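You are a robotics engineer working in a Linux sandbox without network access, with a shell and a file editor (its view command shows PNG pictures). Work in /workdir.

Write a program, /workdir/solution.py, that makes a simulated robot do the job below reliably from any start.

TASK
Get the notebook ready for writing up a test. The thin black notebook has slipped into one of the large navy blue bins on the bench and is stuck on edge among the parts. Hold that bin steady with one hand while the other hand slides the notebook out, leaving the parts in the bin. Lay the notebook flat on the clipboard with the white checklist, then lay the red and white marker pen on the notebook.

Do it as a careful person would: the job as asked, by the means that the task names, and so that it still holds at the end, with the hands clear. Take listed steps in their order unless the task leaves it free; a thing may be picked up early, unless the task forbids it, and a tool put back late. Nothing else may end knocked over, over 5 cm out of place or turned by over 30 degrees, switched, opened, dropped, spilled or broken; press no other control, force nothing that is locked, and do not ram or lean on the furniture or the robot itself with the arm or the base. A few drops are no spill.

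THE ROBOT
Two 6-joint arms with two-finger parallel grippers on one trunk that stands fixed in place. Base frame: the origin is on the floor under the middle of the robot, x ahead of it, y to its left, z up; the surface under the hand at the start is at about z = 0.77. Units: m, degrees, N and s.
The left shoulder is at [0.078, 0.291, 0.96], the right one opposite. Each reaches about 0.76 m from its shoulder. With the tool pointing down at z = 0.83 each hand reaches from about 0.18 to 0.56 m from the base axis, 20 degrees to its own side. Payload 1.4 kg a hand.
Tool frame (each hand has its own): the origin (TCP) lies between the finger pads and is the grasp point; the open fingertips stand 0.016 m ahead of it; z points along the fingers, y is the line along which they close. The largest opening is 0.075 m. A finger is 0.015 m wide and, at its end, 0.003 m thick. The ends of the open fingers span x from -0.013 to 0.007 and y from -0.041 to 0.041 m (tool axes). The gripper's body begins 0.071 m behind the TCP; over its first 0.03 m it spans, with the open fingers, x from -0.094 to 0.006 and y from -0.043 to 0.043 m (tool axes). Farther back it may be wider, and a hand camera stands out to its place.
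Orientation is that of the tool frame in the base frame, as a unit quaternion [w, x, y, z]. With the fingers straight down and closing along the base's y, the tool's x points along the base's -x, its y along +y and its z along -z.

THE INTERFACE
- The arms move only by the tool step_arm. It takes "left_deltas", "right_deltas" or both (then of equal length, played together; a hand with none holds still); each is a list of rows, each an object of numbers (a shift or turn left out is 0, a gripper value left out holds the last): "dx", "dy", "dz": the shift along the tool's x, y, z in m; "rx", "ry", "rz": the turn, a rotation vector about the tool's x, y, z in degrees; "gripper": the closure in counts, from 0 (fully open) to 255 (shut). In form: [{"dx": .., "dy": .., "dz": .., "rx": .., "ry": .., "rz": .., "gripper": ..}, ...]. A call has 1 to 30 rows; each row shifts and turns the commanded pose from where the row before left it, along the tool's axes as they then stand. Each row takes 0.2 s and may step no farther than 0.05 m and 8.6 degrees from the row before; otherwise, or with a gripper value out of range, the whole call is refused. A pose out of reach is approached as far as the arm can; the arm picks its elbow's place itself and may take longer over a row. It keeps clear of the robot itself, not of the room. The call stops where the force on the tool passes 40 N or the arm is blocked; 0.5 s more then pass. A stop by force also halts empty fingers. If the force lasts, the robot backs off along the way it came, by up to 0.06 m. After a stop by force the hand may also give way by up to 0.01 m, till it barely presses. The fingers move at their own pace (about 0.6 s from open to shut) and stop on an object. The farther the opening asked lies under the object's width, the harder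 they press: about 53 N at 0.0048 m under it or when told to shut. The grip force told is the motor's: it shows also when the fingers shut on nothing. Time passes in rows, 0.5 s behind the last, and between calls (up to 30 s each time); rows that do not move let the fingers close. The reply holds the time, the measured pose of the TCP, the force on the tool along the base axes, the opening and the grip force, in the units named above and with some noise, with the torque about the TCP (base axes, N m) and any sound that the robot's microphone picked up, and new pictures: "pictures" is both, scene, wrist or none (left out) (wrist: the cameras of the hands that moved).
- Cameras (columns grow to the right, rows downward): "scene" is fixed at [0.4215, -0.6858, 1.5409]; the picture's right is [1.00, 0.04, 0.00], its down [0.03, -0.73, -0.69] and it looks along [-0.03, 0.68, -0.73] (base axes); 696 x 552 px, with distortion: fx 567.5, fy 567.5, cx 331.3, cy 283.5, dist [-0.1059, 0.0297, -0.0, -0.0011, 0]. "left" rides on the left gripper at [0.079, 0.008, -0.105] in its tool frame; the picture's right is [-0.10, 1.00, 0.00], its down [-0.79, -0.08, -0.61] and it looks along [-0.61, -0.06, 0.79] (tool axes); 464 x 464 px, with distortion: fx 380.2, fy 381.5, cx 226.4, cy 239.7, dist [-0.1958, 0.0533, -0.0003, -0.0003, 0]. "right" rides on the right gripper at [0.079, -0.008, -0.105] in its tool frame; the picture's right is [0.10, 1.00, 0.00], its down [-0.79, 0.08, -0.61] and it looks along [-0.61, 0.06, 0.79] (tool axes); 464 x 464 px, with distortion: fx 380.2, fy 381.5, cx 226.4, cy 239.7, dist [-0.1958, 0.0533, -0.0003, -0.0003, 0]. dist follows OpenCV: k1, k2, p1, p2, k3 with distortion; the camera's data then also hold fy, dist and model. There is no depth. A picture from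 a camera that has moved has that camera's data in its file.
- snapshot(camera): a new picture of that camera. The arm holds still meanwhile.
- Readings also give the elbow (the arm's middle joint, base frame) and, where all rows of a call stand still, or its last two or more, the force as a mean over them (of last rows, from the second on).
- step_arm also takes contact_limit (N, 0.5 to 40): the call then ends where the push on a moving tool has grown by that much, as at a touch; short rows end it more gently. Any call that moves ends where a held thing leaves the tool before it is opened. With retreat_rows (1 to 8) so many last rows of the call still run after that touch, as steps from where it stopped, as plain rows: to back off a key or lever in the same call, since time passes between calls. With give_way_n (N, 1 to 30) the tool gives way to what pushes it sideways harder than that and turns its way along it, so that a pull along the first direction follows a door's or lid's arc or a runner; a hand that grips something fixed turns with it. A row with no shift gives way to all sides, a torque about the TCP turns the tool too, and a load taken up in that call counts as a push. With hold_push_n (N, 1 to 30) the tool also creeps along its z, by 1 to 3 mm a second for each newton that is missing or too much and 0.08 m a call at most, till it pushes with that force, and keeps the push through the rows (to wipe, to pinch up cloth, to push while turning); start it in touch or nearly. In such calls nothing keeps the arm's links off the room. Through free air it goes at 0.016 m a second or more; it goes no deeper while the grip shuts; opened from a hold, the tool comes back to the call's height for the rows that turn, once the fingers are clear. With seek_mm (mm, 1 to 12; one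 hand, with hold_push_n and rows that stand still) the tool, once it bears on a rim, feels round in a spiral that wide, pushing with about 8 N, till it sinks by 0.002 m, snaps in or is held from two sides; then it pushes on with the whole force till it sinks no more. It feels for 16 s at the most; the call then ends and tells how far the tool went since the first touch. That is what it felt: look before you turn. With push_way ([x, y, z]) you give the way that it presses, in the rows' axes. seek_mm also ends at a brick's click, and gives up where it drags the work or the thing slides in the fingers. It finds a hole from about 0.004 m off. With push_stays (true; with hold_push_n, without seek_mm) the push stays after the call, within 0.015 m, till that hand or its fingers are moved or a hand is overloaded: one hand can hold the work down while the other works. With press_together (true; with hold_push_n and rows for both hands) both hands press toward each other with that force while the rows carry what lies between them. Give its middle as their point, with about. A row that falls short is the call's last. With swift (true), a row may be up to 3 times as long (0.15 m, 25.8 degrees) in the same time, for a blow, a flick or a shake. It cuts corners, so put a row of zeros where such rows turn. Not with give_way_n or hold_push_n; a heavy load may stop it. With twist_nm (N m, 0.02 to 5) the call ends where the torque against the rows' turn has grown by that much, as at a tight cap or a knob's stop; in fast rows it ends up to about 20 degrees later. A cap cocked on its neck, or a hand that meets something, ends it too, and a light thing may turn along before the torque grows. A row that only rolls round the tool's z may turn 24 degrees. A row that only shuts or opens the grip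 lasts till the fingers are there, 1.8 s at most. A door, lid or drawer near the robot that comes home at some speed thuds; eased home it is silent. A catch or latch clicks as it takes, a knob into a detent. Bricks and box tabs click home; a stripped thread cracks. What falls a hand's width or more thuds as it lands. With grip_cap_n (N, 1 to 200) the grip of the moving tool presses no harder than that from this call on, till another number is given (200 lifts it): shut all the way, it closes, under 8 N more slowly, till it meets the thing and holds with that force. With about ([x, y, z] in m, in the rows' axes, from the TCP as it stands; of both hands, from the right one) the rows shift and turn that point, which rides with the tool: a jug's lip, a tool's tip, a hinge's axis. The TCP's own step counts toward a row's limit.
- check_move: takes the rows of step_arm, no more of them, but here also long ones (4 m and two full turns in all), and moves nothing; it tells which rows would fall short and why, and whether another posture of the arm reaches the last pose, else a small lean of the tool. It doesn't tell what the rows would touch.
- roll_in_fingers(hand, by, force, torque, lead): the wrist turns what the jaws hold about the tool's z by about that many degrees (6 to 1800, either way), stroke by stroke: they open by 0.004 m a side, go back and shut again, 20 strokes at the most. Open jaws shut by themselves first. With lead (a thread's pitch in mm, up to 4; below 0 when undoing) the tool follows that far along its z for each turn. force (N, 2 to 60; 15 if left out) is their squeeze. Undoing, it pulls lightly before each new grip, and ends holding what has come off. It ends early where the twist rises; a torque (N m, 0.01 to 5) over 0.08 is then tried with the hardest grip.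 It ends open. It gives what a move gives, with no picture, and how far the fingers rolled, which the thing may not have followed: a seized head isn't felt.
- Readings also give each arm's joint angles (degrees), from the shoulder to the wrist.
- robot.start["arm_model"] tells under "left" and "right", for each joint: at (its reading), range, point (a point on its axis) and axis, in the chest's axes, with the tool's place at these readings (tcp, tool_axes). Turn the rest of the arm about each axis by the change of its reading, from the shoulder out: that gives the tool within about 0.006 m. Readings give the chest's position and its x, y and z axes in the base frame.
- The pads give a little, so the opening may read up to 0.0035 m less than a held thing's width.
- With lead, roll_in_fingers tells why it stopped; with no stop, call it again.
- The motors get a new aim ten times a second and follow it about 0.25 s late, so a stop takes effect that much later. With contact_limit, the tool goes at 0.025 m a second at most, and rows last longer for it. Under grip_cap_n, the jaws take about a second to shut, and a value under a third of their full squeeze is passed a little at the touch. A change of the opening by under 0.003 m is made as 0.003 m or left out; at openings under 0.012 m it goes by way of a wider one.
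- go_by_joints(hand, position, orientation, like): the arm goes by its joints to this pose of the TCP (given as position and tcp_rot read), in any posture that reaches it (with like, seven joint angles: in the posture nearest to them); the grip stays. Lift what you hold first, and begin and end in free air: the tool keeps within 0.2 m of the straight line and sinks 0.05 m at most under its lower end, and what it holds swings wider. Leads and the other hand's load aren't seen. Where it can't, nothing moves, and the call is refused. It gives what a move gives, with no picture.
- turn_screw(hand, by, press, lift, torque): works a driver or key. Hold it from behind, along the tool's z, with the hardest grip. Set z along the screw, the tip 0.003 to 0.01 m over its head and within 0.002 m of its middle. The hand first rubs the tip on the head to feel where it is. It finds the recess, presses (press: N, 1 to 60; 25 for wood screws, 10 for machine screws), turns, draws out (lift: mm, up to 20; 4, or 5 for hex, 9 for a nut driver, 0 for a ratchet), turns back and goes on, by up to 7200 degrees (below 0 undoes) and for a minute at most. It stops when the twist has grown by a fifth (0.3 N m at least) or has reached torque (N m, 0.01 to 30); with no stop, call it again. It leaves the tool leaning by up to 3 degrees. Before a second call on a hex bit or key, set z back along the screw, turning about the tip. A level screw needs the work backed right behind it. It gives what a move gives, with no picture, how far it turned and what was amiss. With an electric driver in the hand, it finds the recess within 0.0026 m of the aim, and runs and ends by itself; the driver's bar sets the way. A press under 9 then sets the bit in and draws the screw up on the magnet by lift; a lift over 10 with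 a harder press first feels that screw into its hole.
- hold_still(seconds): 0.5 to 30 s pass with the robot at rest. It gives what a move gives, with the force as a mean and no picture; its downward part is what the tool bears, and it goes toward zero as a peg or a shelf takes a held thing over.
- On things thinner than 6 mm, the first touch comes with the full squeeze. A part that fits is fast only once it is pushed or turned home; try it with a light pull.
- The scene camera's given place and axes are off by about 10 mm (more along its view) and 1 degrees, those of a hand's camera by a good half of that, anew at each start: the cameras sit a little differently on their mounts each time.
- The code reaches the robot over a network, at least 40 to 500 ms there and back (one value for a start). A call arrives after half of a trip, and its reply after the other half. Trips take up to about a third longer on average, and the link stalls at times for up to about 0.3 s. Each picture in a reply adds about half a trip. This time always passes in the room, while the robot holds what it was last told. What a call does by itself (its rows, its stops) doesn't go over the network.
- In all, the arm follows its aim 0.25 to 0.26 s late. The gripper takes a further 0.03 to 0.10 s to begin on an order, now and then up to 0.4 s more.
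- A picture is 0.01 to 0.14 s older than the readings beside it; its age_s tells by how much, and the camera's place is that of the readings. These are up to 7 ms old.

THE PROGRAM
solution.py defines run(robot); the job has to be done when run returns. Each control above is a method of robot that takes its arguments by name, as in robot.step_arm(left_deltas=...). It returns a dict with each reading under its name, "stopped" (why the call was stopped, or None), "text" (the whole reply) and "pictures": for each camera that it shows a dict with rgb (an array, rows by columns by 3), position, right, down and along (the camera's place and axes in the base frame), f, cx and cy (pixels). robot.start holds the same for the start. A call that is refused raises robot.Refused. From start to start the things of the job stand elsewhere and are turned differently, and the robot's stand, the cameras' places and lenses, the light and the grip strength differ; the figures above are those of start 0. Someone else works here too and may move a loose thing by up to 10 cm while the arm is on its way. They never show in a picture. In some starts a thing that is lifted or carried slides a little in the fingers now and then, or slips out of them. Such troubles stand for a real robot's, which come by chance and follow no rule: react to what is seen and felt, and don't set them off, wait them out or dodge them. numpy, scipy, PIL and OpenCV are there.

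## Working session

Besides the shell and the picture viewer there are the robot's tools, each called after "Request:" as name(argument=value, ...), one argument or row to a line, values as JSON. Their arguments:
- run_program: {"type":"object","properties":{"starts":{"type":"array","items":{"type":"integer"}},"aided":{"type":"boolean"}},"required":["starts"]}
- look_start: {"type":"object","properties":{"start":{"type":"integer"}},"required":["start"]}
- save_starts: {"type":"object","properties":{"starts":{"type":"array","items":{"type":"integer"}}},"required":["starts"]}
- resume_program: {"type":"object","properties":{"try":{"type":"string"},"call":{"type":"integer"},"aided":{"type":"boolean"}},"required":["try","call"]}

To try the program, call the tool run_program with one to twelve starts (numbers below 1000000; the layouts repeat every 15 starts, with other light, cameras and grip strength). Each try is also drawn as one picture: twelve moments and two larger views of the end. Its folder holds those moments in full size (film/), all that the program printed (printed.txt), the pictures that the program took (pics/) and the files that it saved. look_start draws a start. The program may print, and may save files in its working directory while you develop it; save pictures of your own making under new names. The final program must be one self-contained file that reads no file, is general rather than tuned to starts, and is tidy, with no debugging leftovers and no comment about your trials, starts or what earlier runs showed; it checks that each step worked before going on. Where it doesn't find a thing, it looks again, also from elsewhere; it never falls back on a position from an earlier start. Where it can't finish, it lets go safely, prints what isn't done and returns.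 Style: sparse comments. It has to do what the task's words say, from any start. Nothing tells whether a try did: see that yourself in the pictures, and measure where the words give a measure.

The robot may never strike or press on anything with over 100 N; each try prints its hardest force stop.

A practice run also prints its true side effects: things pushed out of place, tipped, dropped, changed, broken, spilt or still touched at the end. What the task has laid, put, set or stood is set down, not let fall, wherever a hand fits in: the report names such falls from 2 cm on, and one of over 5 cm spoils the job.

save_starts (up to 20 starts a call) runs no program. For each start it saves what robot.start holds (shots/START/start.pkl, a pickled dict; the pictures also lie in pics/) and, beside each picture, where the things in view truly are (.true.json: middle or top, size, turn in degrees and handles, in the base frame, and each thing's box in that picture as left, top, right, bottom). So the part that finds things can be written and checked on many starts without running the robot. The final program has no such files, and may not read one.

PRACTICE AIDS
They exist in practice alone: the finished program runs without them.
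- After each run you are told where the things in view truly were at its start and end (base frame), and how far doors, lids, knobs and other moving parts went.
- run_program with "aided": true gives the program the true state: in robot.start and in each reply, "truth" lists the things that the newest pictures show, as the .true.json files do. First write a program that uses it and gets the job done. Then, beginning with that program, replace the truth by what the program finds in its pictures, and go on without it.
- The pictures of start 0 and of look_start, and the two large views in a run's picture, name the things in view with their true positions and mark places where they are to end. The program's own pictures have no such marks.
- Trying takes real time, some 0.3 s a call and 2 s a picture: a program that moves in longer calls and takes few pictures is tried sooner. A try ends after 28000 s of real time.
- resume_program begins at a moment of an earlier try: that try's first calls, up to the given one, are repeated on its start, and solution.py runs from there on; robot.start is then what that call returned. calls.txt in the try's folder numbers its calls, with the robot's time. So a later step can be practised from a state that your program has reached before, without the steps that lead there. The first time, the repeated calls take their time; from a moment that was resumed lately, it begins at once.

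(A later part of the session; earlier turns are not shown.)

Request:
run_program(
  starts=[68,69,70,71,72,73,74,75,76,77,78,79],
)

```text
start 68: the program ran to its end; ended at 329 s after 163 calls; force stops 0; side effects: none; picture: runs/021_start68/film.png
truly, at the start (base frame, m): large navy bin middle [0.714, 0.065, 0.82], turned -116.0 degrees; notebook middle [0.687, 0.088, 0.836], turned -98.0 degrees; clipboard middle [0.355, -0.168, 0.779], turned -26.0 degrees; marker pen middle [0.403, 0.056, 0.779], turned 5.0 degrees; small motor middle [0.502, -0.232, 0.811], turned -116.0 degrees; nylon bush middle [0.56, -0.111, 0.811], turned -116.0 degrees; small solenoid middle [0.433, -0.377, 0.811], turned -116.0 degrees; small solenoid middle [0.552, -0.255, 0.811], turned -116.0 degrees; small solenoid middle [0.595, -0.038, 0.811], turned -116.0 degrees; small motor middle [0.6, -0.155, 0.811], turned -116.0 degrees; large navy bin middle [0.553, -0.273, 0.82], turned -116.0 degrees; nylon bush middle [0.489, -0.387, 0.811], turned -116.0 degrees; large navy bin middle [0.606, -0.16, 0.82], turned -116.0 degrees; small motor middle [0.654, 0.084, 0.811], turned -116.0 degrees; large navy bin middle [0.499, -0.386, 0.82], turned -116.0 degrees
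truly, at the end (base frame, m): large navy bin middle [0.715, 0.065, 0.82], turned -115.0 degrees; notebook middle [0.353, -0.169, 0.78], turned -59.0 degrees; clipboard middle [0.355, -0.168, 0.779], turned -25.0 degrees; marker pen middle [0.353, -0.176, 0.796], turned 31.0 degrees; wooden strip middle [0.23, -0.48, 0.775], turned -115.0 degrees; small solenoid middle [0.433, -0.377, 0.811], turned -116.0 degrees; nylon bush middle [0.489, -0.387, 0.811], turned -116.0 degrees; large navy bin middle [0.499, -0.386, 0.82], turned -116.0 degrees; small motor middle [0.537, -0.415, 0.811], turned -116.0 degrees; small motor middle [0.502, -0.232, 0.811], turned -116.0 degrees; small solenoid middle [0.552, -0.255, 0.811], turned -116.0 degrees; large navy bin middle [0.553, -0.273, 0.82], turned -116.0 degrees; small sky blue bin middle [0.634, -0.496, 1.074], turned -116.0 degrees; nylon bush middle [0.598, -0.287, 0.811], turned -116.0 degrees
truly, parts that move: top workshop drawer slides from 0 (shut) to 400 (open) mm: 0 at the start, 0 to 0 on the way, 0 at the end
Done.
calls 164 time 328.3

start 69: the program ran to its end; ended at 284 s after 152 calls; force stops 0; side effects: none; picture: runs/021_start69/film.png
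truly, at the start (base frame, m): large navy bin middle [0.714, 0.065, 0.82], turned -116.0 degrees; notebook middle [0.687, 0.088, 0.836], turned -98.0 degrees; clipboard middle [0.355, -0.168, 0.779], turned -26.0 degrees; marker pen middle [0.512, 0.152, 0.779], turned -74.0 degrees; small solenoid middle [0.433, -0.377, 0.811], turned -116.0 degrees; nylon bush middle [0.489, -0.387, 0.811], turned -116.0 degrees; small motor middle [0.502, -0.232, 0.811], turned -116.0 degrees; large navy bin middle [0.499, -0.386, 0.82], turned -116.0 degrees; small solenoid middle [0.552, -0.255, 0.811], turned -116.0 degrees; large navy bin middle [0.553, -0.273, 0.82], turned -116.0 degrees; small motor middle [0.537, -0.415, 0.811], turned -116.0 degrees; nylon bush middle [0.598, -0.287, 0.811], turned -116.0 degrees; nylon bush middle [0.56, -0.111, 0.811], turned -116.0 degrees; small motor middle [0.6, -0.155, 0.811], turned -116.0 degrees; wooden strip middle [0.23, -0.48, 0.775], turned -115.0 degrees; large navy bin middle [0.606, -0.16, 0.82], turned -116.0 degrees
truly, at the end (base frame, m): large navy bin middle [0.714, 0.065, 0.82], turned -116.0 degrees; notebook middle [0.36, -0.164, 0.78], turned -60.0 degrees; clipboard middle [0.355, -0.168, 0.779], turned -25.0 degrees; marker pen middle [0.364, -0.165, 0.796], turned -150.0 degrees; wooden strip middle [0.23, -0.48, 0.775], turned -115.0 degrees; small solenoid middle [0.433, -0.377, 0.811], turned -116.0 degrees; nylon bush middle [0.489, -0.387, 0.811], turned -116.0 degrees; large navy bin middle [0.499, -0.386, 0.82], turned -116.0 degrees; small motor middle [0.537, -0.415, 0.811], turned -116.0 degrees; small motor middle [0.502, -0.232, 0.811], turned -116.0 degrees; small solenoid middle [0.552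, -0.255, 0.811], turned -116.0 degrees; large navy bin middle [0.553, -0.273, 0.82], turned -116.0 degrees; small sky blue bin middle [0.634, -0.496, 1.074], turned -116.0 degrees; nylon bush middle [0.598, -0.287, 0.811], turned -116.0 degrees
truly, parts that move: top workshop drawer slides from 0 (shut) to 400 (open) mm: 0 at the start, 0 to 0 on the way, 0 at the end
Done.
calls 153 time 284.0

start 70: the program ran to its end; ended at 293 s after 179 calls; force stops 0; side effects: none; picture: runs/021_start70/film.png
truly, at the start (base frame, m): large navy bin middle [0.714, 0.065, 0.82], turned -116.0 degrees; notebook middle [0.687, 0.088, 0.836], turned -98.0 degrees; clipboard middle [0.355, -0.168, 0.779], turned -26.0 degrees; marker pen middle [0.497, 0.198, 0.779], turned -87.0 degrees; small motor middle [0.502, -0.233, 0.811], turned -116.0 degrees; nylon bush middle [0.56, -0.111, 0.811], turned -116.0 degrees; small solenoid middle [0.595, -0.038, 0.811], turned -116.0 degrees; small solenoid middle [0.552, -0.255, 0.811], turned -116.0 degrees; small solenoid middle [0.433, -0.377, 0.811], turned -116.0 degrees; small motor middle [0.6, -0.155, 0.811], turned -116.0 degrees; large navy bin middle [0.552, -0.273, 0.82], turned -116.0 degrees; large navy bin middle [0.606, -0.161, 0.82], turned -116.0 degrees; small motor middle [0.654, 0.084, 0.811], turned -116.0 degrees; nylon bush middle [0.489, -0.387, 0.811], turned -116.0 degrees; nylon bush middle [0.645, -0.062, 0.811], turned -116.0 degrees
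truly, at the end (base frame, m): large navy bin middle [0.715, 0.065, 0.82], turned -115.0 degrees; notebook middle [0.356, -0.167, 0.78], turned -56.0 degrees; clipboard middle [0.355, -0.168, 0.779], turned -26.0 degrees; marker pen middle [0.357, -0.168, 0.796], turned -146.0 degrees; wooden strip middle [0.23, -0.48, 0.775], turned -116.0 degrees; small solenoid middle [0.433, -0.377, 0.811], turned -116.0 degrees; nylon bush middle [0.489, -0.387, 0.811], turned -116.0 degrees; large navy bin middle [0.498, -0.386, 0.82], turned -116.0 degrees; small motor middle [0.537, -0.415, 0.811], turned -116.0 degrees; small motor middle [0.502, -0.233, 0.811], turned -116.0 degrees; small sky blue bin middle [0.634, -0.496, 1.074], turned -116.0 degrees; small solenoid middle [0.552, -0.255, 0.811], turned -116.0 degrees; large navy bin middle [0.552, -0.273, 0.82], turned -116.0 degrees; nylon bush middle [0.598, -0.287, 0.811], turned -116.0 degrees
truly, parts that move: top workshop drawer slides from 0 (shut) to 400 (open) mm: 0 at the start, 0 to 0 on the way, 0 at the end
Done.
calls 180 time 292.5

start 71: the program ran to its end; ended at 341 s after 183 calls; force stops 0; side effects: none; picture: runs/021_start71/film.png
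truly, at the start (base frame, m): large navy bin middle [0.714, 0.065, 0.82], turned -116.0 degrees; notebook middle [0.687, 0.088, 0.836], turned -98.0 degrees; clipboard middle [0.355, -0.168, 0.779], turned -26.0 degrees; marker pen middle [0.436, 0.143, 0.779], turned 90.0 degrees; small solenoid middle [0.433, -0.377, 0.811], turned -116.0 degrees; nylon bush middle [0.489, -0.387, 0.811], turned -116.0 degrees; small motor middle [0.502, -0.232, 0.811], turned -116.0 degrees; large navy bin middle [0.499, -0.386, 0.82], turned -116.0 degrees; small solenoid middle [0.552, -0.255, 0.811], turned -116.0 degrees; large navy bin middle [0.553, -0.273, 0.82], turned -116.0 degrees; small motor middle [0.537, -0.415, 0.811], turned -116.0 degrees; nylon bush middle [0.598, -0.287, 0.811], turned -116.0 degrees; nylon bush middle [0.56, -0.111, 0.811], turned -116.0 degrees; small motor middle [0.6, -0.155, 0.811], turned -116.0 degrees; wooden strip middle [0.23, -0.48, 0.775], turned -115.0 degrees; large navy bin middle [0.606, -0.16, 0.82], turned -116.0 degrees
truly, at the end (base frame, m): large navy bin middle [0.715, 0.065, 0.82], turned -115.0 degrees; notebook middle [0.357, -0.166, 0.78], turned -59.0 degrees; clipboard middle [0.355, -0.168, 0.779], turned -25.0 degrees; marker pen middle [0.359, -0.171, 0.796], turned -164.0 degrees; wooden strip middle [0.23, -0.48, 0.775], turned -115.0 degrees; small solenoid middle [0.433, -0.377, 0.811], turned -116.0 degrees; nylon bush middle [0.489, -0.387, 0.811], turned -116.0 degrees; large navy bin middle [0.499, -0.386, 0.82], turned -116.0 degrees; small motor middle [0.537, -0.415, 0.811], turned -116.0 degrees; small motor middle [0.502, -0.232, 0.811], turned -116.0 degrees; small solenoid middle [0.552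, -0.255, 0.811], turned -116.0 degrees; large navy bin middle [0.553, -0.273, 0.82], turned -116.0 degrees; small sky blue bin middle [0.634, -0.496, 1.074], turned -116.0 degrees; nylon bush middle [0.598, -0.287, 0.811], turned -116.0 degrees
truly, parts that move: top workshop drawer slides from 0 (shut) to 400 (open) mm: 0 at the start, 0 to 0 on the way, 0 at the end
Done.
calls 184 time 340.8

start 72: the program ran to its end; ended at 343 s after 164 calls; force stops 0; side effects: none; picture: runs/021_start72/film.png
truly, at the start (base frame, m): large navy bin middle [0.714, 0.065, 0.82], turned -116.0 degrees; notebook middle [0.687, 0.088, 0.836], turned -98.0 degrees; clipboard middle [0.355, -0.168, 0.779], turned -26.0 degrees; marker pen middle [0.516, 0.08, 0.779], turned 6.0 degrees; small motor middle [0.502, -0.233, 0.811], turned -116.0 degrees; nylon bush middle [0.56, -0.111, 0.811], turned -116.0 degrees; small solenoid middle [0.433, -0.377, 0.811], turned -116.0 degrees; small solenoid middle [0.552, -0.255, 0.811], turned -116.0 degrees; small solenoid middle [0.595, -0.038, 0.811], turned -116.0 degrees; small motor middle [0.6, -0.155, 0.811], turned -116.0 degrees; large navy bin middle [0.552, -0.273, 0.82], turned -116.0 degrees; small motor middle [0.654, 0.084, 0.811], turned -116.0 degrees; nylon bush middle [0.489, -0.387, 0.811], turned -116.0 degrees; large navy bin middle [0.606, -0.161, 0.82], turned -116.0 degrees; large navy bin middle [0.498, -0.386, 0.82], turned -116.0 degrees; wooden strip middle [0.23, -0.48, 0.775], turned -116.0 degrees
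truly, at the end (base frame, m): large navy bin middle [0.715, 0.064, 0.82], turned -115.0 degrees; notebook middle [0.347, -0.166, 0.78], turned -55.0 degrees; clipboard middle [0.355, -0.168, 0.779], turned -26.0 degrees; marker pen middle [0.346, -0.17, 0.796], turned -146.0 degrees; wooden strip middle [0.23, -0.48, 0.775], turned -116.0 degrees; small solenoid middle [0.433, -0.377, 0.811], turned -116.0 degrees; nylon bush middle [0.489, -0.387, 0.811], turned -116.0 degrees; large navy bin middle [0.498, -0.386, 0.82], turned -116.0 degrees; small motor middle [0.537, -0.415, 0.811], turned -116.0 degrees; small motor middle [0.502, -0.233, 0.811], turned -116.0 degrees; small solenoid middle [0.552, -0.255, 0.811], turned -116.0 degrees; small sky blue bin middle [0.634, -0.496, 1.074], turned -116.0 degrees; large navy bin middle [0.552, -0.273, 0.82], turned -116.0 degrees; nylon bush middle [0.598, -0.287, 0.811], turned -116.0 degrees
truly, parts that move: top workshop drawer slides from 0 (shut) to 400 (open) mm: 0 at the start, 0 to 0 on the way, 0 at the end
Done.
calls 165 time 342.9

start 73: the program ran to its end; ended at 310 s after 173 calls; force stops 0; side effects: none; picture: runs/021_start73/film.png
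truly, at the start (base frame, m): large navy bin middle [0.714, 0.065, 0.82], turned -116.0 degrees; notebook middle [0.687, 0.088, 0.836], turned -98.0 degrees; clipboard middle [0.355, -0.168, 0.779], turned -26.0 degrees; marker pen middle [0.426, 0.098, 0.779], turned 28.0 degrees; small motor middle [0.502, -0.233, 0.811], turned -116.0 degrees; nylon bush middle [0.56, -0.111, 0.811], turned -116.0 degrees; small solenoid middle [0.433, -0.377, 0.811], turned -116.0 degrees; small solenoid middle [0.552, -0.255, 0.811], turned -116.0 degrees; small solenoid middle [0.595, -0.038, 0.811], turned -116.0 degrees; small motor middle [0.6, -0.155, 0.811], turned -116.0 degrees; large navy bin middle [0.552, -0.273, 0.82], turned -116.0 degrees; large navy bin middle [0.606, -0.161, 0.82], turned -116.0 degrees; small motor middle [0.654, 0.084, 0.811], turned -116.0 degrees; nylon bush middle [0.489, -0.387, 0.811], turned -116.0 degrees; nylon bush middle [0.645, -0.062, 0.811], turned -116.0 degrees; large navy bin middle [0.498, -0.386, 0.82], turned -116.0 degrees
truly, at the end (base frame, m): large navy bin middle [0.713, 0.064, 0.82], turned -116.0 degrees; notebook middle [0.352, -0.162, 0.78], turned -59.0 degrees; clipboard middle [0.355, -0.168, 0.779], turned -26.0 degrees; marker pen middle [0.355, -0.166, 0.796], turned 31.0 degrees; wooden strip middle [0.23, -0.48, 0.775], turned -116.0 degrees; small solenoid middle [0.433, -0.377, 0.811], turned -116.0 degrees; nylon bush middle [0.489, -0.387, 0.811], turned -116.0 degrees; large navy bin middle [0.498, -0.386, 0.82], turned -116.0 degrees; small motor middle [0.537, -0.415, 0.811], turned -116.0 degrees; small motor middle [0.502, -0.233, 0.811], turned -116.0 degrees; small solenoid middle [0.552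, -0.255, 0.811], turned -116.0 degrees; large navy bin middle [0.552, -0.273, 0.82], turned -116.0 degrees; small sky blue bin middle [0.634, -0.496, 1.074], turned -116.0 degrees; nylon bush middle [0.598, -0.287, 0.811], turned -116.0 degrees
truly, parts that move: top workshop drawer slides from 0 (shut) to 400 (open) mm: 0 at the start, 0 to 0 on the way, 0 at the end
Done.
calls 174 time 310.0

start 74: the program ran to its end; ended at 254 s after 156 calls; force stops 0; side effects: none; picture: runs/021_start74/film.png
truly, at the start (base frame, m): large navy bin middle [0.714, 0.065, 0.82], turned -116.0 degrees; notebook middle [0.687, 0.088, 0.836], turned -98.0 degrees; clipboard middle [0.355, -0.168, 0.779], turned -26.0 degrees; marker pen middle [0.442, 0.056, 0.779], turned -174.0 degrees; small motor middle [0.502, -0.233, 0.811], turned -116.0 degrees; nylon bush middle [0.56, -0.111, 0.811], turned -116.0 degrees; small solenoid middle [0.595, -0.038, 0.811], turned -116.0 degrees; small solenoid middle [0.552, -0.255, 0.811], turned -116.0 degrees; small solenoid middle [0.433, -0.377, 0.811], turned -116.0 degrees; small motor middle [0.6, -0.155, 0.811], turned -116.0 degrees; large navy bin middle [0.552, -0.273, 0.82], turned -116.0 degrees; large navy bin middle [0.606, -0.161, 0.82], turned -116.0 degrees; small motor middle [0.654, 0.084, 0.811], turned -116.0 degrees; nylon bush middle [0.489, -0.387, 0.811], turned -116.0 degrees; nylon bush middle [0.645, -0.062, 0.811], turned -116.0 degrees
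truly, at the end (base frame, m): large navy bin middle [0.714, 0.064, 0.82], turned -116.0 degrees; notebook middle [0.353, -0.165, 0.78], turned -59.0 degrees; clipboard middle [0.355, -0.168, 0.779], turned -26.0 degrees; marker pen middle [0.347, -0.173, 0.796], turned -149.0 degrees; wooden strip middle [0.23, -0.48, 0.775], turned -116.0 degrees; small solenoid middle [0.433, -0.377, 0.811], turned -116.0 degrees; nylon bush middle [0.489, -0.387, 0.811], turned -116.0 degrees; large navy bin middle [0.498, -0.386, 0.82], turned -116.0 degrees; small motor middle [0.537, -0.415, 0.811], turned -116.0 degrees; small motor middle [0.502, -0.233, 0.811], turned -116.0 degrees; small sky blue bin middle [0.634, -0.496, 1.074], turned -116.0 degrees; small solenoid middle [0.552, -0.255, 0.811], turned -116.0 degrees; large navy bin middle [0.552, -0.273, 0.82], turned -116.0 degrees; nylon bush middle [0.598, -0.287, 0.811], turned -116.0 degrees
truly, parts that move: top workshop drawer slides from 0 (shut) to 400 (open) mm: 0 at the start, 0 to 0 on the way, 0 at the end
Done.
calls 157 time 254.4

start 75: the program ran to its end; ended at 322 s after 178 calls; force stops 0; side effects: none; picture: runs/021_start75/film.png
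truly, at the start (base frame, m): large navy bin middle [0.714, 0.065, 0.82], turned -116.0 degrees; notebook middle [0.687, 0.088, 0.836], turned -98.0 degrees; clipboard middle [0.355, -0.168, 0.779], turned -26.0 degrees; marker pen middle [0.458, 0.092, 0.779], turned 16.0 degrees; small motor middle [0.502, -0.233, 0.811], turned -116.0 degrees; nylon bush middle [0.56, -0.111, 0.811], turned -116.0 degrees; small solenoid middle [0.595, -0.038, 0.811], turned -116.0 degrees; small solenoid middle [0.552, -0.255, 0.811], turned -116.0 degrees; small solenoid middle [0.433, -0.377, 0.811], turned -116.0 degrees; small motor middle [0.6, -0.155, 0.811], turned -116.0 degrees; large navy bin middle [0.552, -0.273, 0.82], turned -116.0 degrees; large navy bin middle [0.606, -0.161, 0.82], turned -116.0 degrees; small motor middle [0.654, 0.084, 0.811], turned -116.0 degrees; nylon bush middle [0.489, -0.387, 0.811], turned -116.0 degrees; nylon bush middle [0.645, -0.062, 0.811], turned -116.0 degrees; nylon bush middle [0.598, -0.287, 0.811], turned -116.0 degrees
truly, at the end (base frame, m): large navy bin middle [0.714, 0.064, 0.82], turned -116.0 degrees; notebook middle [0.351, -0.177, 0.78], turned -56.0 degrees; clipboard middle [0.355, -0.168, 0.779], turned -26.0 degrees; marker pen middle [0.354, -0.18, 0.796], turned -147.0 degrees; wooden strip middle [0.23, -0.48, 0.775], turned -116.0 degrees; small solenoid middle [0.433, -0.377, 0.811], turned -116.0 degrees; nylon bush middle [0.489, -0.387, 0.811], turned -116.0 degrees; large navy bin middle [0.498, -0.386, 0.82], turned -116.0 degrees; small motor middle [0.537, -0.415, 0.811], turned -116.0 degrees; small motor middle [0.502, -0.233, 0.811], turned -116.0 degrees; small solenoid middle [0.552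, -0.255, 0.811], turned -116.0 degrees; large navy bin middle [0.552, -0.273, 0.82], turned -116.0 degrees; small sky blue bin middle [0.634, -0.496, 1.074], turned -116.0 degrees; nylon bush middle [0.598, -0.287, 0.811], turned -116.0 degrees
truly, parts that move: top workshop drawer slides from 0 (shut) to 400 (open) mm: 0 at the start, 0 to 0 on the way, 0 at the end
Trouble: the notebook has slid in the fingers
Done.
calls 179 time 322.1

start 76: the program ran to its end; ended at 313 s after 175 calls; force stops 0; side effects: none; picture: runs/021_start76/film.png
truly, at the start (base frame, m): large navy bin middle [0.714, 0.065, 0.82], turned -116.0 degrees; notebook middle [0.687, 0.088, 0.836], turned -98.0 degrees; clipboard middle [0.355, -0.168, 0.779], turned -26.0 degrees; marker pen middle [0.395, 0.065, 0.779], turned 178.0 degrees; small motor middle [0.502, -0.233, 0.811], turned -116.0 degrees; nylon bush middle [0.56, -0.111, 0.811], turned -116.0 degrees; small solenoid middle [0.433, -0.377, 0.811], turned -116.0 degrees; small solenoid middle [0.552, -0.255, 0.811], turned -116.0 degrees; small solenoid middle [0.595, -0.038, 0.811], turned -116.0 degrees; small motor middle [0.6, -0.155, 0.811], turned -116.0 degrees; large navy bin middle [0.552, -0.273, 0.82], turned -116.0 degrees; large navy bin middle [0.606, -0.161, 0.82], turned -116.0 degrees; small motor middle [0.654, 0.084, 0.811], turned -116.0 degrees; nylon bush middle [0.489, -0.387, 0.811], turned -116.0 degrees; large navy bin middle [0.498, -0.386, 0.82], turned -116.0 degrees; nylon bush middle [0.598, -0.287, 0.811], turned -116.0 degrees
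truly, at the end (base frame, m): large navy bin middle [0.715, 0.064, 0.82], turned -115.0 degrees; notebook middle [0.357, -0.162, 0.78], turned -62.0 degrees; clipboard middle [0.355, -0.168, 0.779], turned -26.0 degrees; marker pen middle [0.352, -0.166, 0.796], turned -152.0 degrees; wooden strip middle [0.23, -0.48, 0.775], turned -116.0 degrees; small solenoid middle [0.433, -0.377, 0.811], turned -116.0 degrees; nylon bush middle [0.489, -0.387, 0.811], turned -116.0 degrees; large navy bin middle [0.498, -0.386, 0.82], turned -116.0 degrees; small motor middle [0.537, -0.415, 0.811], turned -116.0 degrees; small motor middle [0.502, -0.233, 0.811], turned -116.0 degrees; small solenoid middle [0.552, -0.255, 0.811], turned -116.0 degrees; large navy bin middle [0.552, -0.273, 0.82], turned -116.0 degrees; small sky blue bin middle [0.634, -0.496, 1.074], turned -116.0 degrees; nylon bush middle [0.598, -0.287, 0.811], turned -116.0 degrees
truly, parts that move: top workshop drawer slides from 0 (shut) to 400 (open) mm: 0 at the start, 0 to 0 on the way, 0 at the end
Done.
calls 176 time 313.2

start 77: the program ran to its end; ended at 322 s after 176 calls; force stops 0; side effects: none; picture: runs/021_start77/film.png
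truly, at the start (base frame, m): large navy bin middle [0.714, 0.065, 0.82], turned -116.0 degrees; notebook middle [0.687, 0.088, 0.836], turned -98.0 degrees; clipboard middle [0.355, -0.168, 0.779], turned -26.0 degrees; marker pen middle [0.463, 0.13, 0.779], turned -36.0 degrees; small motor middle [0.502, -0.233, 0.811], turned -116.0 degrees; nylon bush middle [0.56, -0.111, 0.811], turned -116.0 degrees; small solenoid middle [0.595, -0.038, 0.811], turned -116.0 degrees; small solenoid middle [0.552, -0.255, 0.811], turned -116.0 degrees; small motor middle [0.6, -0.155, 0.811], turned -116.0 degrees; large navy bin middle [0.552, -0.273, 0.82], turned -116.0 degrees; large navy bin middle [0.606, -0.161, 0.82], turned -116.0 degrees; nylon bush middle [0.645, -0.062, 0.811], turned -116.0 degrees
truly, at the end (base frame, m): large navy bin middle [0.714, 0.065, 0.82], turned -116.0 degrees; notebook middle [0.359, -0.164, 0.78], turned -62.0 degrees; clipboard middle [0.355, -0.168, 0.779], turned -26.0 degrees; marker pen middle [0.36, -0.167, 0.796], turned -152.0 degrees; wooden strip middle [0.23, -0.48, 0.775], turned -116.0 degrees; small solenoid middle [0.433, -0.377, 0.811], turned -116.0 degrees; nylon bush middle [0.489, -0.387, 0.811], turned -116.0 degrees; large navy bin middle [0.498, -0.386, 0.82], turned -116.0 degrees; small motor middle [0.537, -0.415, 0.811], turned -116.0 degrees; small motor middle [0.502, -0.233, 0.811], turned -116.0 degrees; small solenoid middle [0.552, -0.255, 0.811], turned -116.0 degrees; large navy bin middle [0.552, -0.273, 0.82], turned -116.0 degrees; small sky blue bin middle [0.634, -0.496, 1.074], turned -116.0 degrees; nylon bush middle [0.598, -0.287, 0.811], turned -116.0 degrees
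truly, parts that move: top workshop drawer slides from 0 (shut) to 400 (open) mm: 0 at the start, 0 to 0 on the way, 0 at the end
Done.
calls 177 time 322.0

start 78: the program ran to its end; ended at 297 s after 159 calls; force stops 0; side effects: none; picture: runs/021_start78/film.png
truly, at the start (base frame, m): large navy bin middle [0.714, 0.065, 0.82], turned -116.0 degrees; notebook middle [0.687, 0.088, 0.836], turned -98.0 degrees; clipboard middle [0.355, -0.168, 0.779], turned -26.0 degrees; marker pen middle [0.464, 0.191, 0.779], turned 29.0 degrees; small motor middle [0.502, -0.233, 0.811], turned -116.0 degrees; nylon bush middle [0.56, -0.111, 0.811], turned -116.0 degrees; small solenoid middle [0.595, -0.038, 0.811], turned -116.0 degrees; small solenoid middle [0.552, -0.255, 0.811], turned -116.0 degrees; small solenoid middle [0.433, -0.377, 0.811], turned -116.0 degrees; small motor middle [0.6, -0.155, 0.811], turned -116.0 degrees; large navy bin middle [0.552, -0.273, 0.82], turned -116.0 degrees; large navy bin middle [0.606, -0.161, 0.82], turned -116.0 degrees; small motor middle [0.654, 0.084, 0.811], turned -116.0 degrees; nylon bush middle [0.489, -0.387, 0.811], turned -116.0 degrees; nylon bush middle [0.645, -0.062, 0.811], turned -116.0 degrees; nylon bush middle [0.598, -0.287, 0.811], turned -116.0 degrees
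truly, at the end (base frame, m): large navy bin middle [0.715, 0.066, 0.82], turned -116.0 degrees; notebook middle [0.355, -0.173, 0.78], turned -59.0 degrees; clipboard middle [0.355, -0.168, 0.779], turned -26.0 degrees; marker pen middle [0.357, -0.175, 0.796], turned -164.0 degrees; wooden strip middle [0.23, -0.48, 0.775], turned -116.0 degrees; small solenoid middle [0.433, -0.377, 0.811], turned -116.0 degrees; nylon bush middle [0.489, -0.387, 0.811], turned -116.0 degrees; large navy bin middle [0.498, -0.386, 0.82], turned -116.0 degrees; small motor middle [0.537, -0.415, 0.811], turned -116.0 degrees; small motor middle [0.502, -0.233, 0.811], turned -116.0 degrees; small solenoid middle [0.552, -0.255, 0.811], turned -116.0 degrees; large navy bin middle [0.552, -0.273, 0.82], turned -116.0 degrees; small sky blue bin middle [0.634, -0.496, 1.074], turned -116.0 degrees; nylon bush middle [0.598, -0.287, 0.811], turned -116.0 degrees
truly, parts that move: top workshop drawer slides from 0 (shut) to 400 (open) mm: 0 at the start, 0 to 0 on the way, 0 at the end
Done.
calls 160 time 296.8

start 79: the program ran to its end; ended at 295 s after 178 calls; force stops 0; side effects: none; picture: runs/021_start79/film.png
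truly, at the start (base frame, m): large navy bin middle [0.714, 0.065, 0.82], turned -116.0 degrees; notebook middle [0.687, 0.088, 0.836], turned -98.0 degrees; clipboard middle [0.355, -0.168, 0.779], turned -26.0 degrees; marker pen middle [0.424, 0.115, 0.779], turned 20.0 degrees; small motor middle [0.502, -0.232, 0.811], turned -116.0 degrees; nylon bush middle [0.56, -0.111, 0.811], turned -116.0 degrees; small solenoid middle [0.433, -0.377, 0.811], turned -116.0 degrees; small solenoid middle [0.552, -0.255, 0.811], turned -116.0 degrees; small solenoid middle [0.595, -0.038, 0.811], turned -116.0 degrees; small motor middle [0.6, -0.155, 0.811], turned -116.0 degrees; large navy bin middle [0.553, -0.273, 0.82], turned -116.0 degrees; large navy bin middle [0.606, -0.16, 0.82], turned -116.0 degrees; nylon bush middle [0.489, -0.387, 0.811], turned -116.0 degrees; large navy bin middle [0.499, -0.386, 0.82], turned -116.0 degrees; nylon bush middle [0.645, -0.062, 0.811], turned -116.0 degrees; nylon bush middle [0.598, -0.287, 0.811], turned -116.0 degrees
truly, at the end (base frame, m): large navy bin middle [0.713, 0.065, 0.82], turned -116.0 degrees; notebook middle [0.354, -0.166, 0.78], turned -56.0 degrees; clipboard middle [0.355, -0.168, 0.779], turned -25.0 degrees; marker pen middle [0.357, -0.172, 0.796], turned 34.0 degrees; wooden strip middle [0.23, -0.48, 0.775], turned -115.0 degrees; small solenoid middle [0.433, -0.377, 0.811], turned -116.0 degrees; nylon bush middle [0.489, -0.387, 0.811], turned -116.0 degrees; large navy bin middle [0.499, -0.386, 0.82], turned -116.0 degrees; small motor middle [0.537, -0.415, 0.811], turned -116.0 degrees; small motor middle [0.502, -0.232, 0.811], turned -116.0 degrees; small solenoid middle [0.552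, -0.255, 0.811], turned -116.0 degrees; large navy bin middle [0.553, -0.273, 0.82], turned -116.0 degrees; small sky blue bin middle [0.634, -0.496, 1.074], turned -116.0 degrees; nylon bush middle [0.598, -0.287, 0.811], turned -116.0 degrees
truly, parts that move: top workshop drawer slides from 0 (shut) to 400 (open) mm: 0 at the start, 0 to 0 on the way, 0 at the end
Done.
calls 179 time 294.9
```

```bash
cd /workdir; ls; cat build.sh; wc -l src/*.py solution.py; ls runs | tail -5
```

```text
build.sh
dev
pics
runs
shots
solution.py
src
start0
v
#!/bin/bash
cd /workdir; cat src/[a-y]_*.py > solution.py
if [ "$1" != final ]; then cat dev/wrap.py >> solution.py; echo "VERBOSE = ${1:-1}" >> solution.py; fi
python3 -c "import ast;ast.parse(open('/workdir/solution.py').read())"; wc -l solution.py
   414 src/a_base.py
   217 src/b_find.py
   254 src/c_hand.py
   196 src/d_map.py
   365 src/e_job.py
  1483 solution.py
  2929 total
021_start75
021_start76
021_start77
021_start78
021_start79
```

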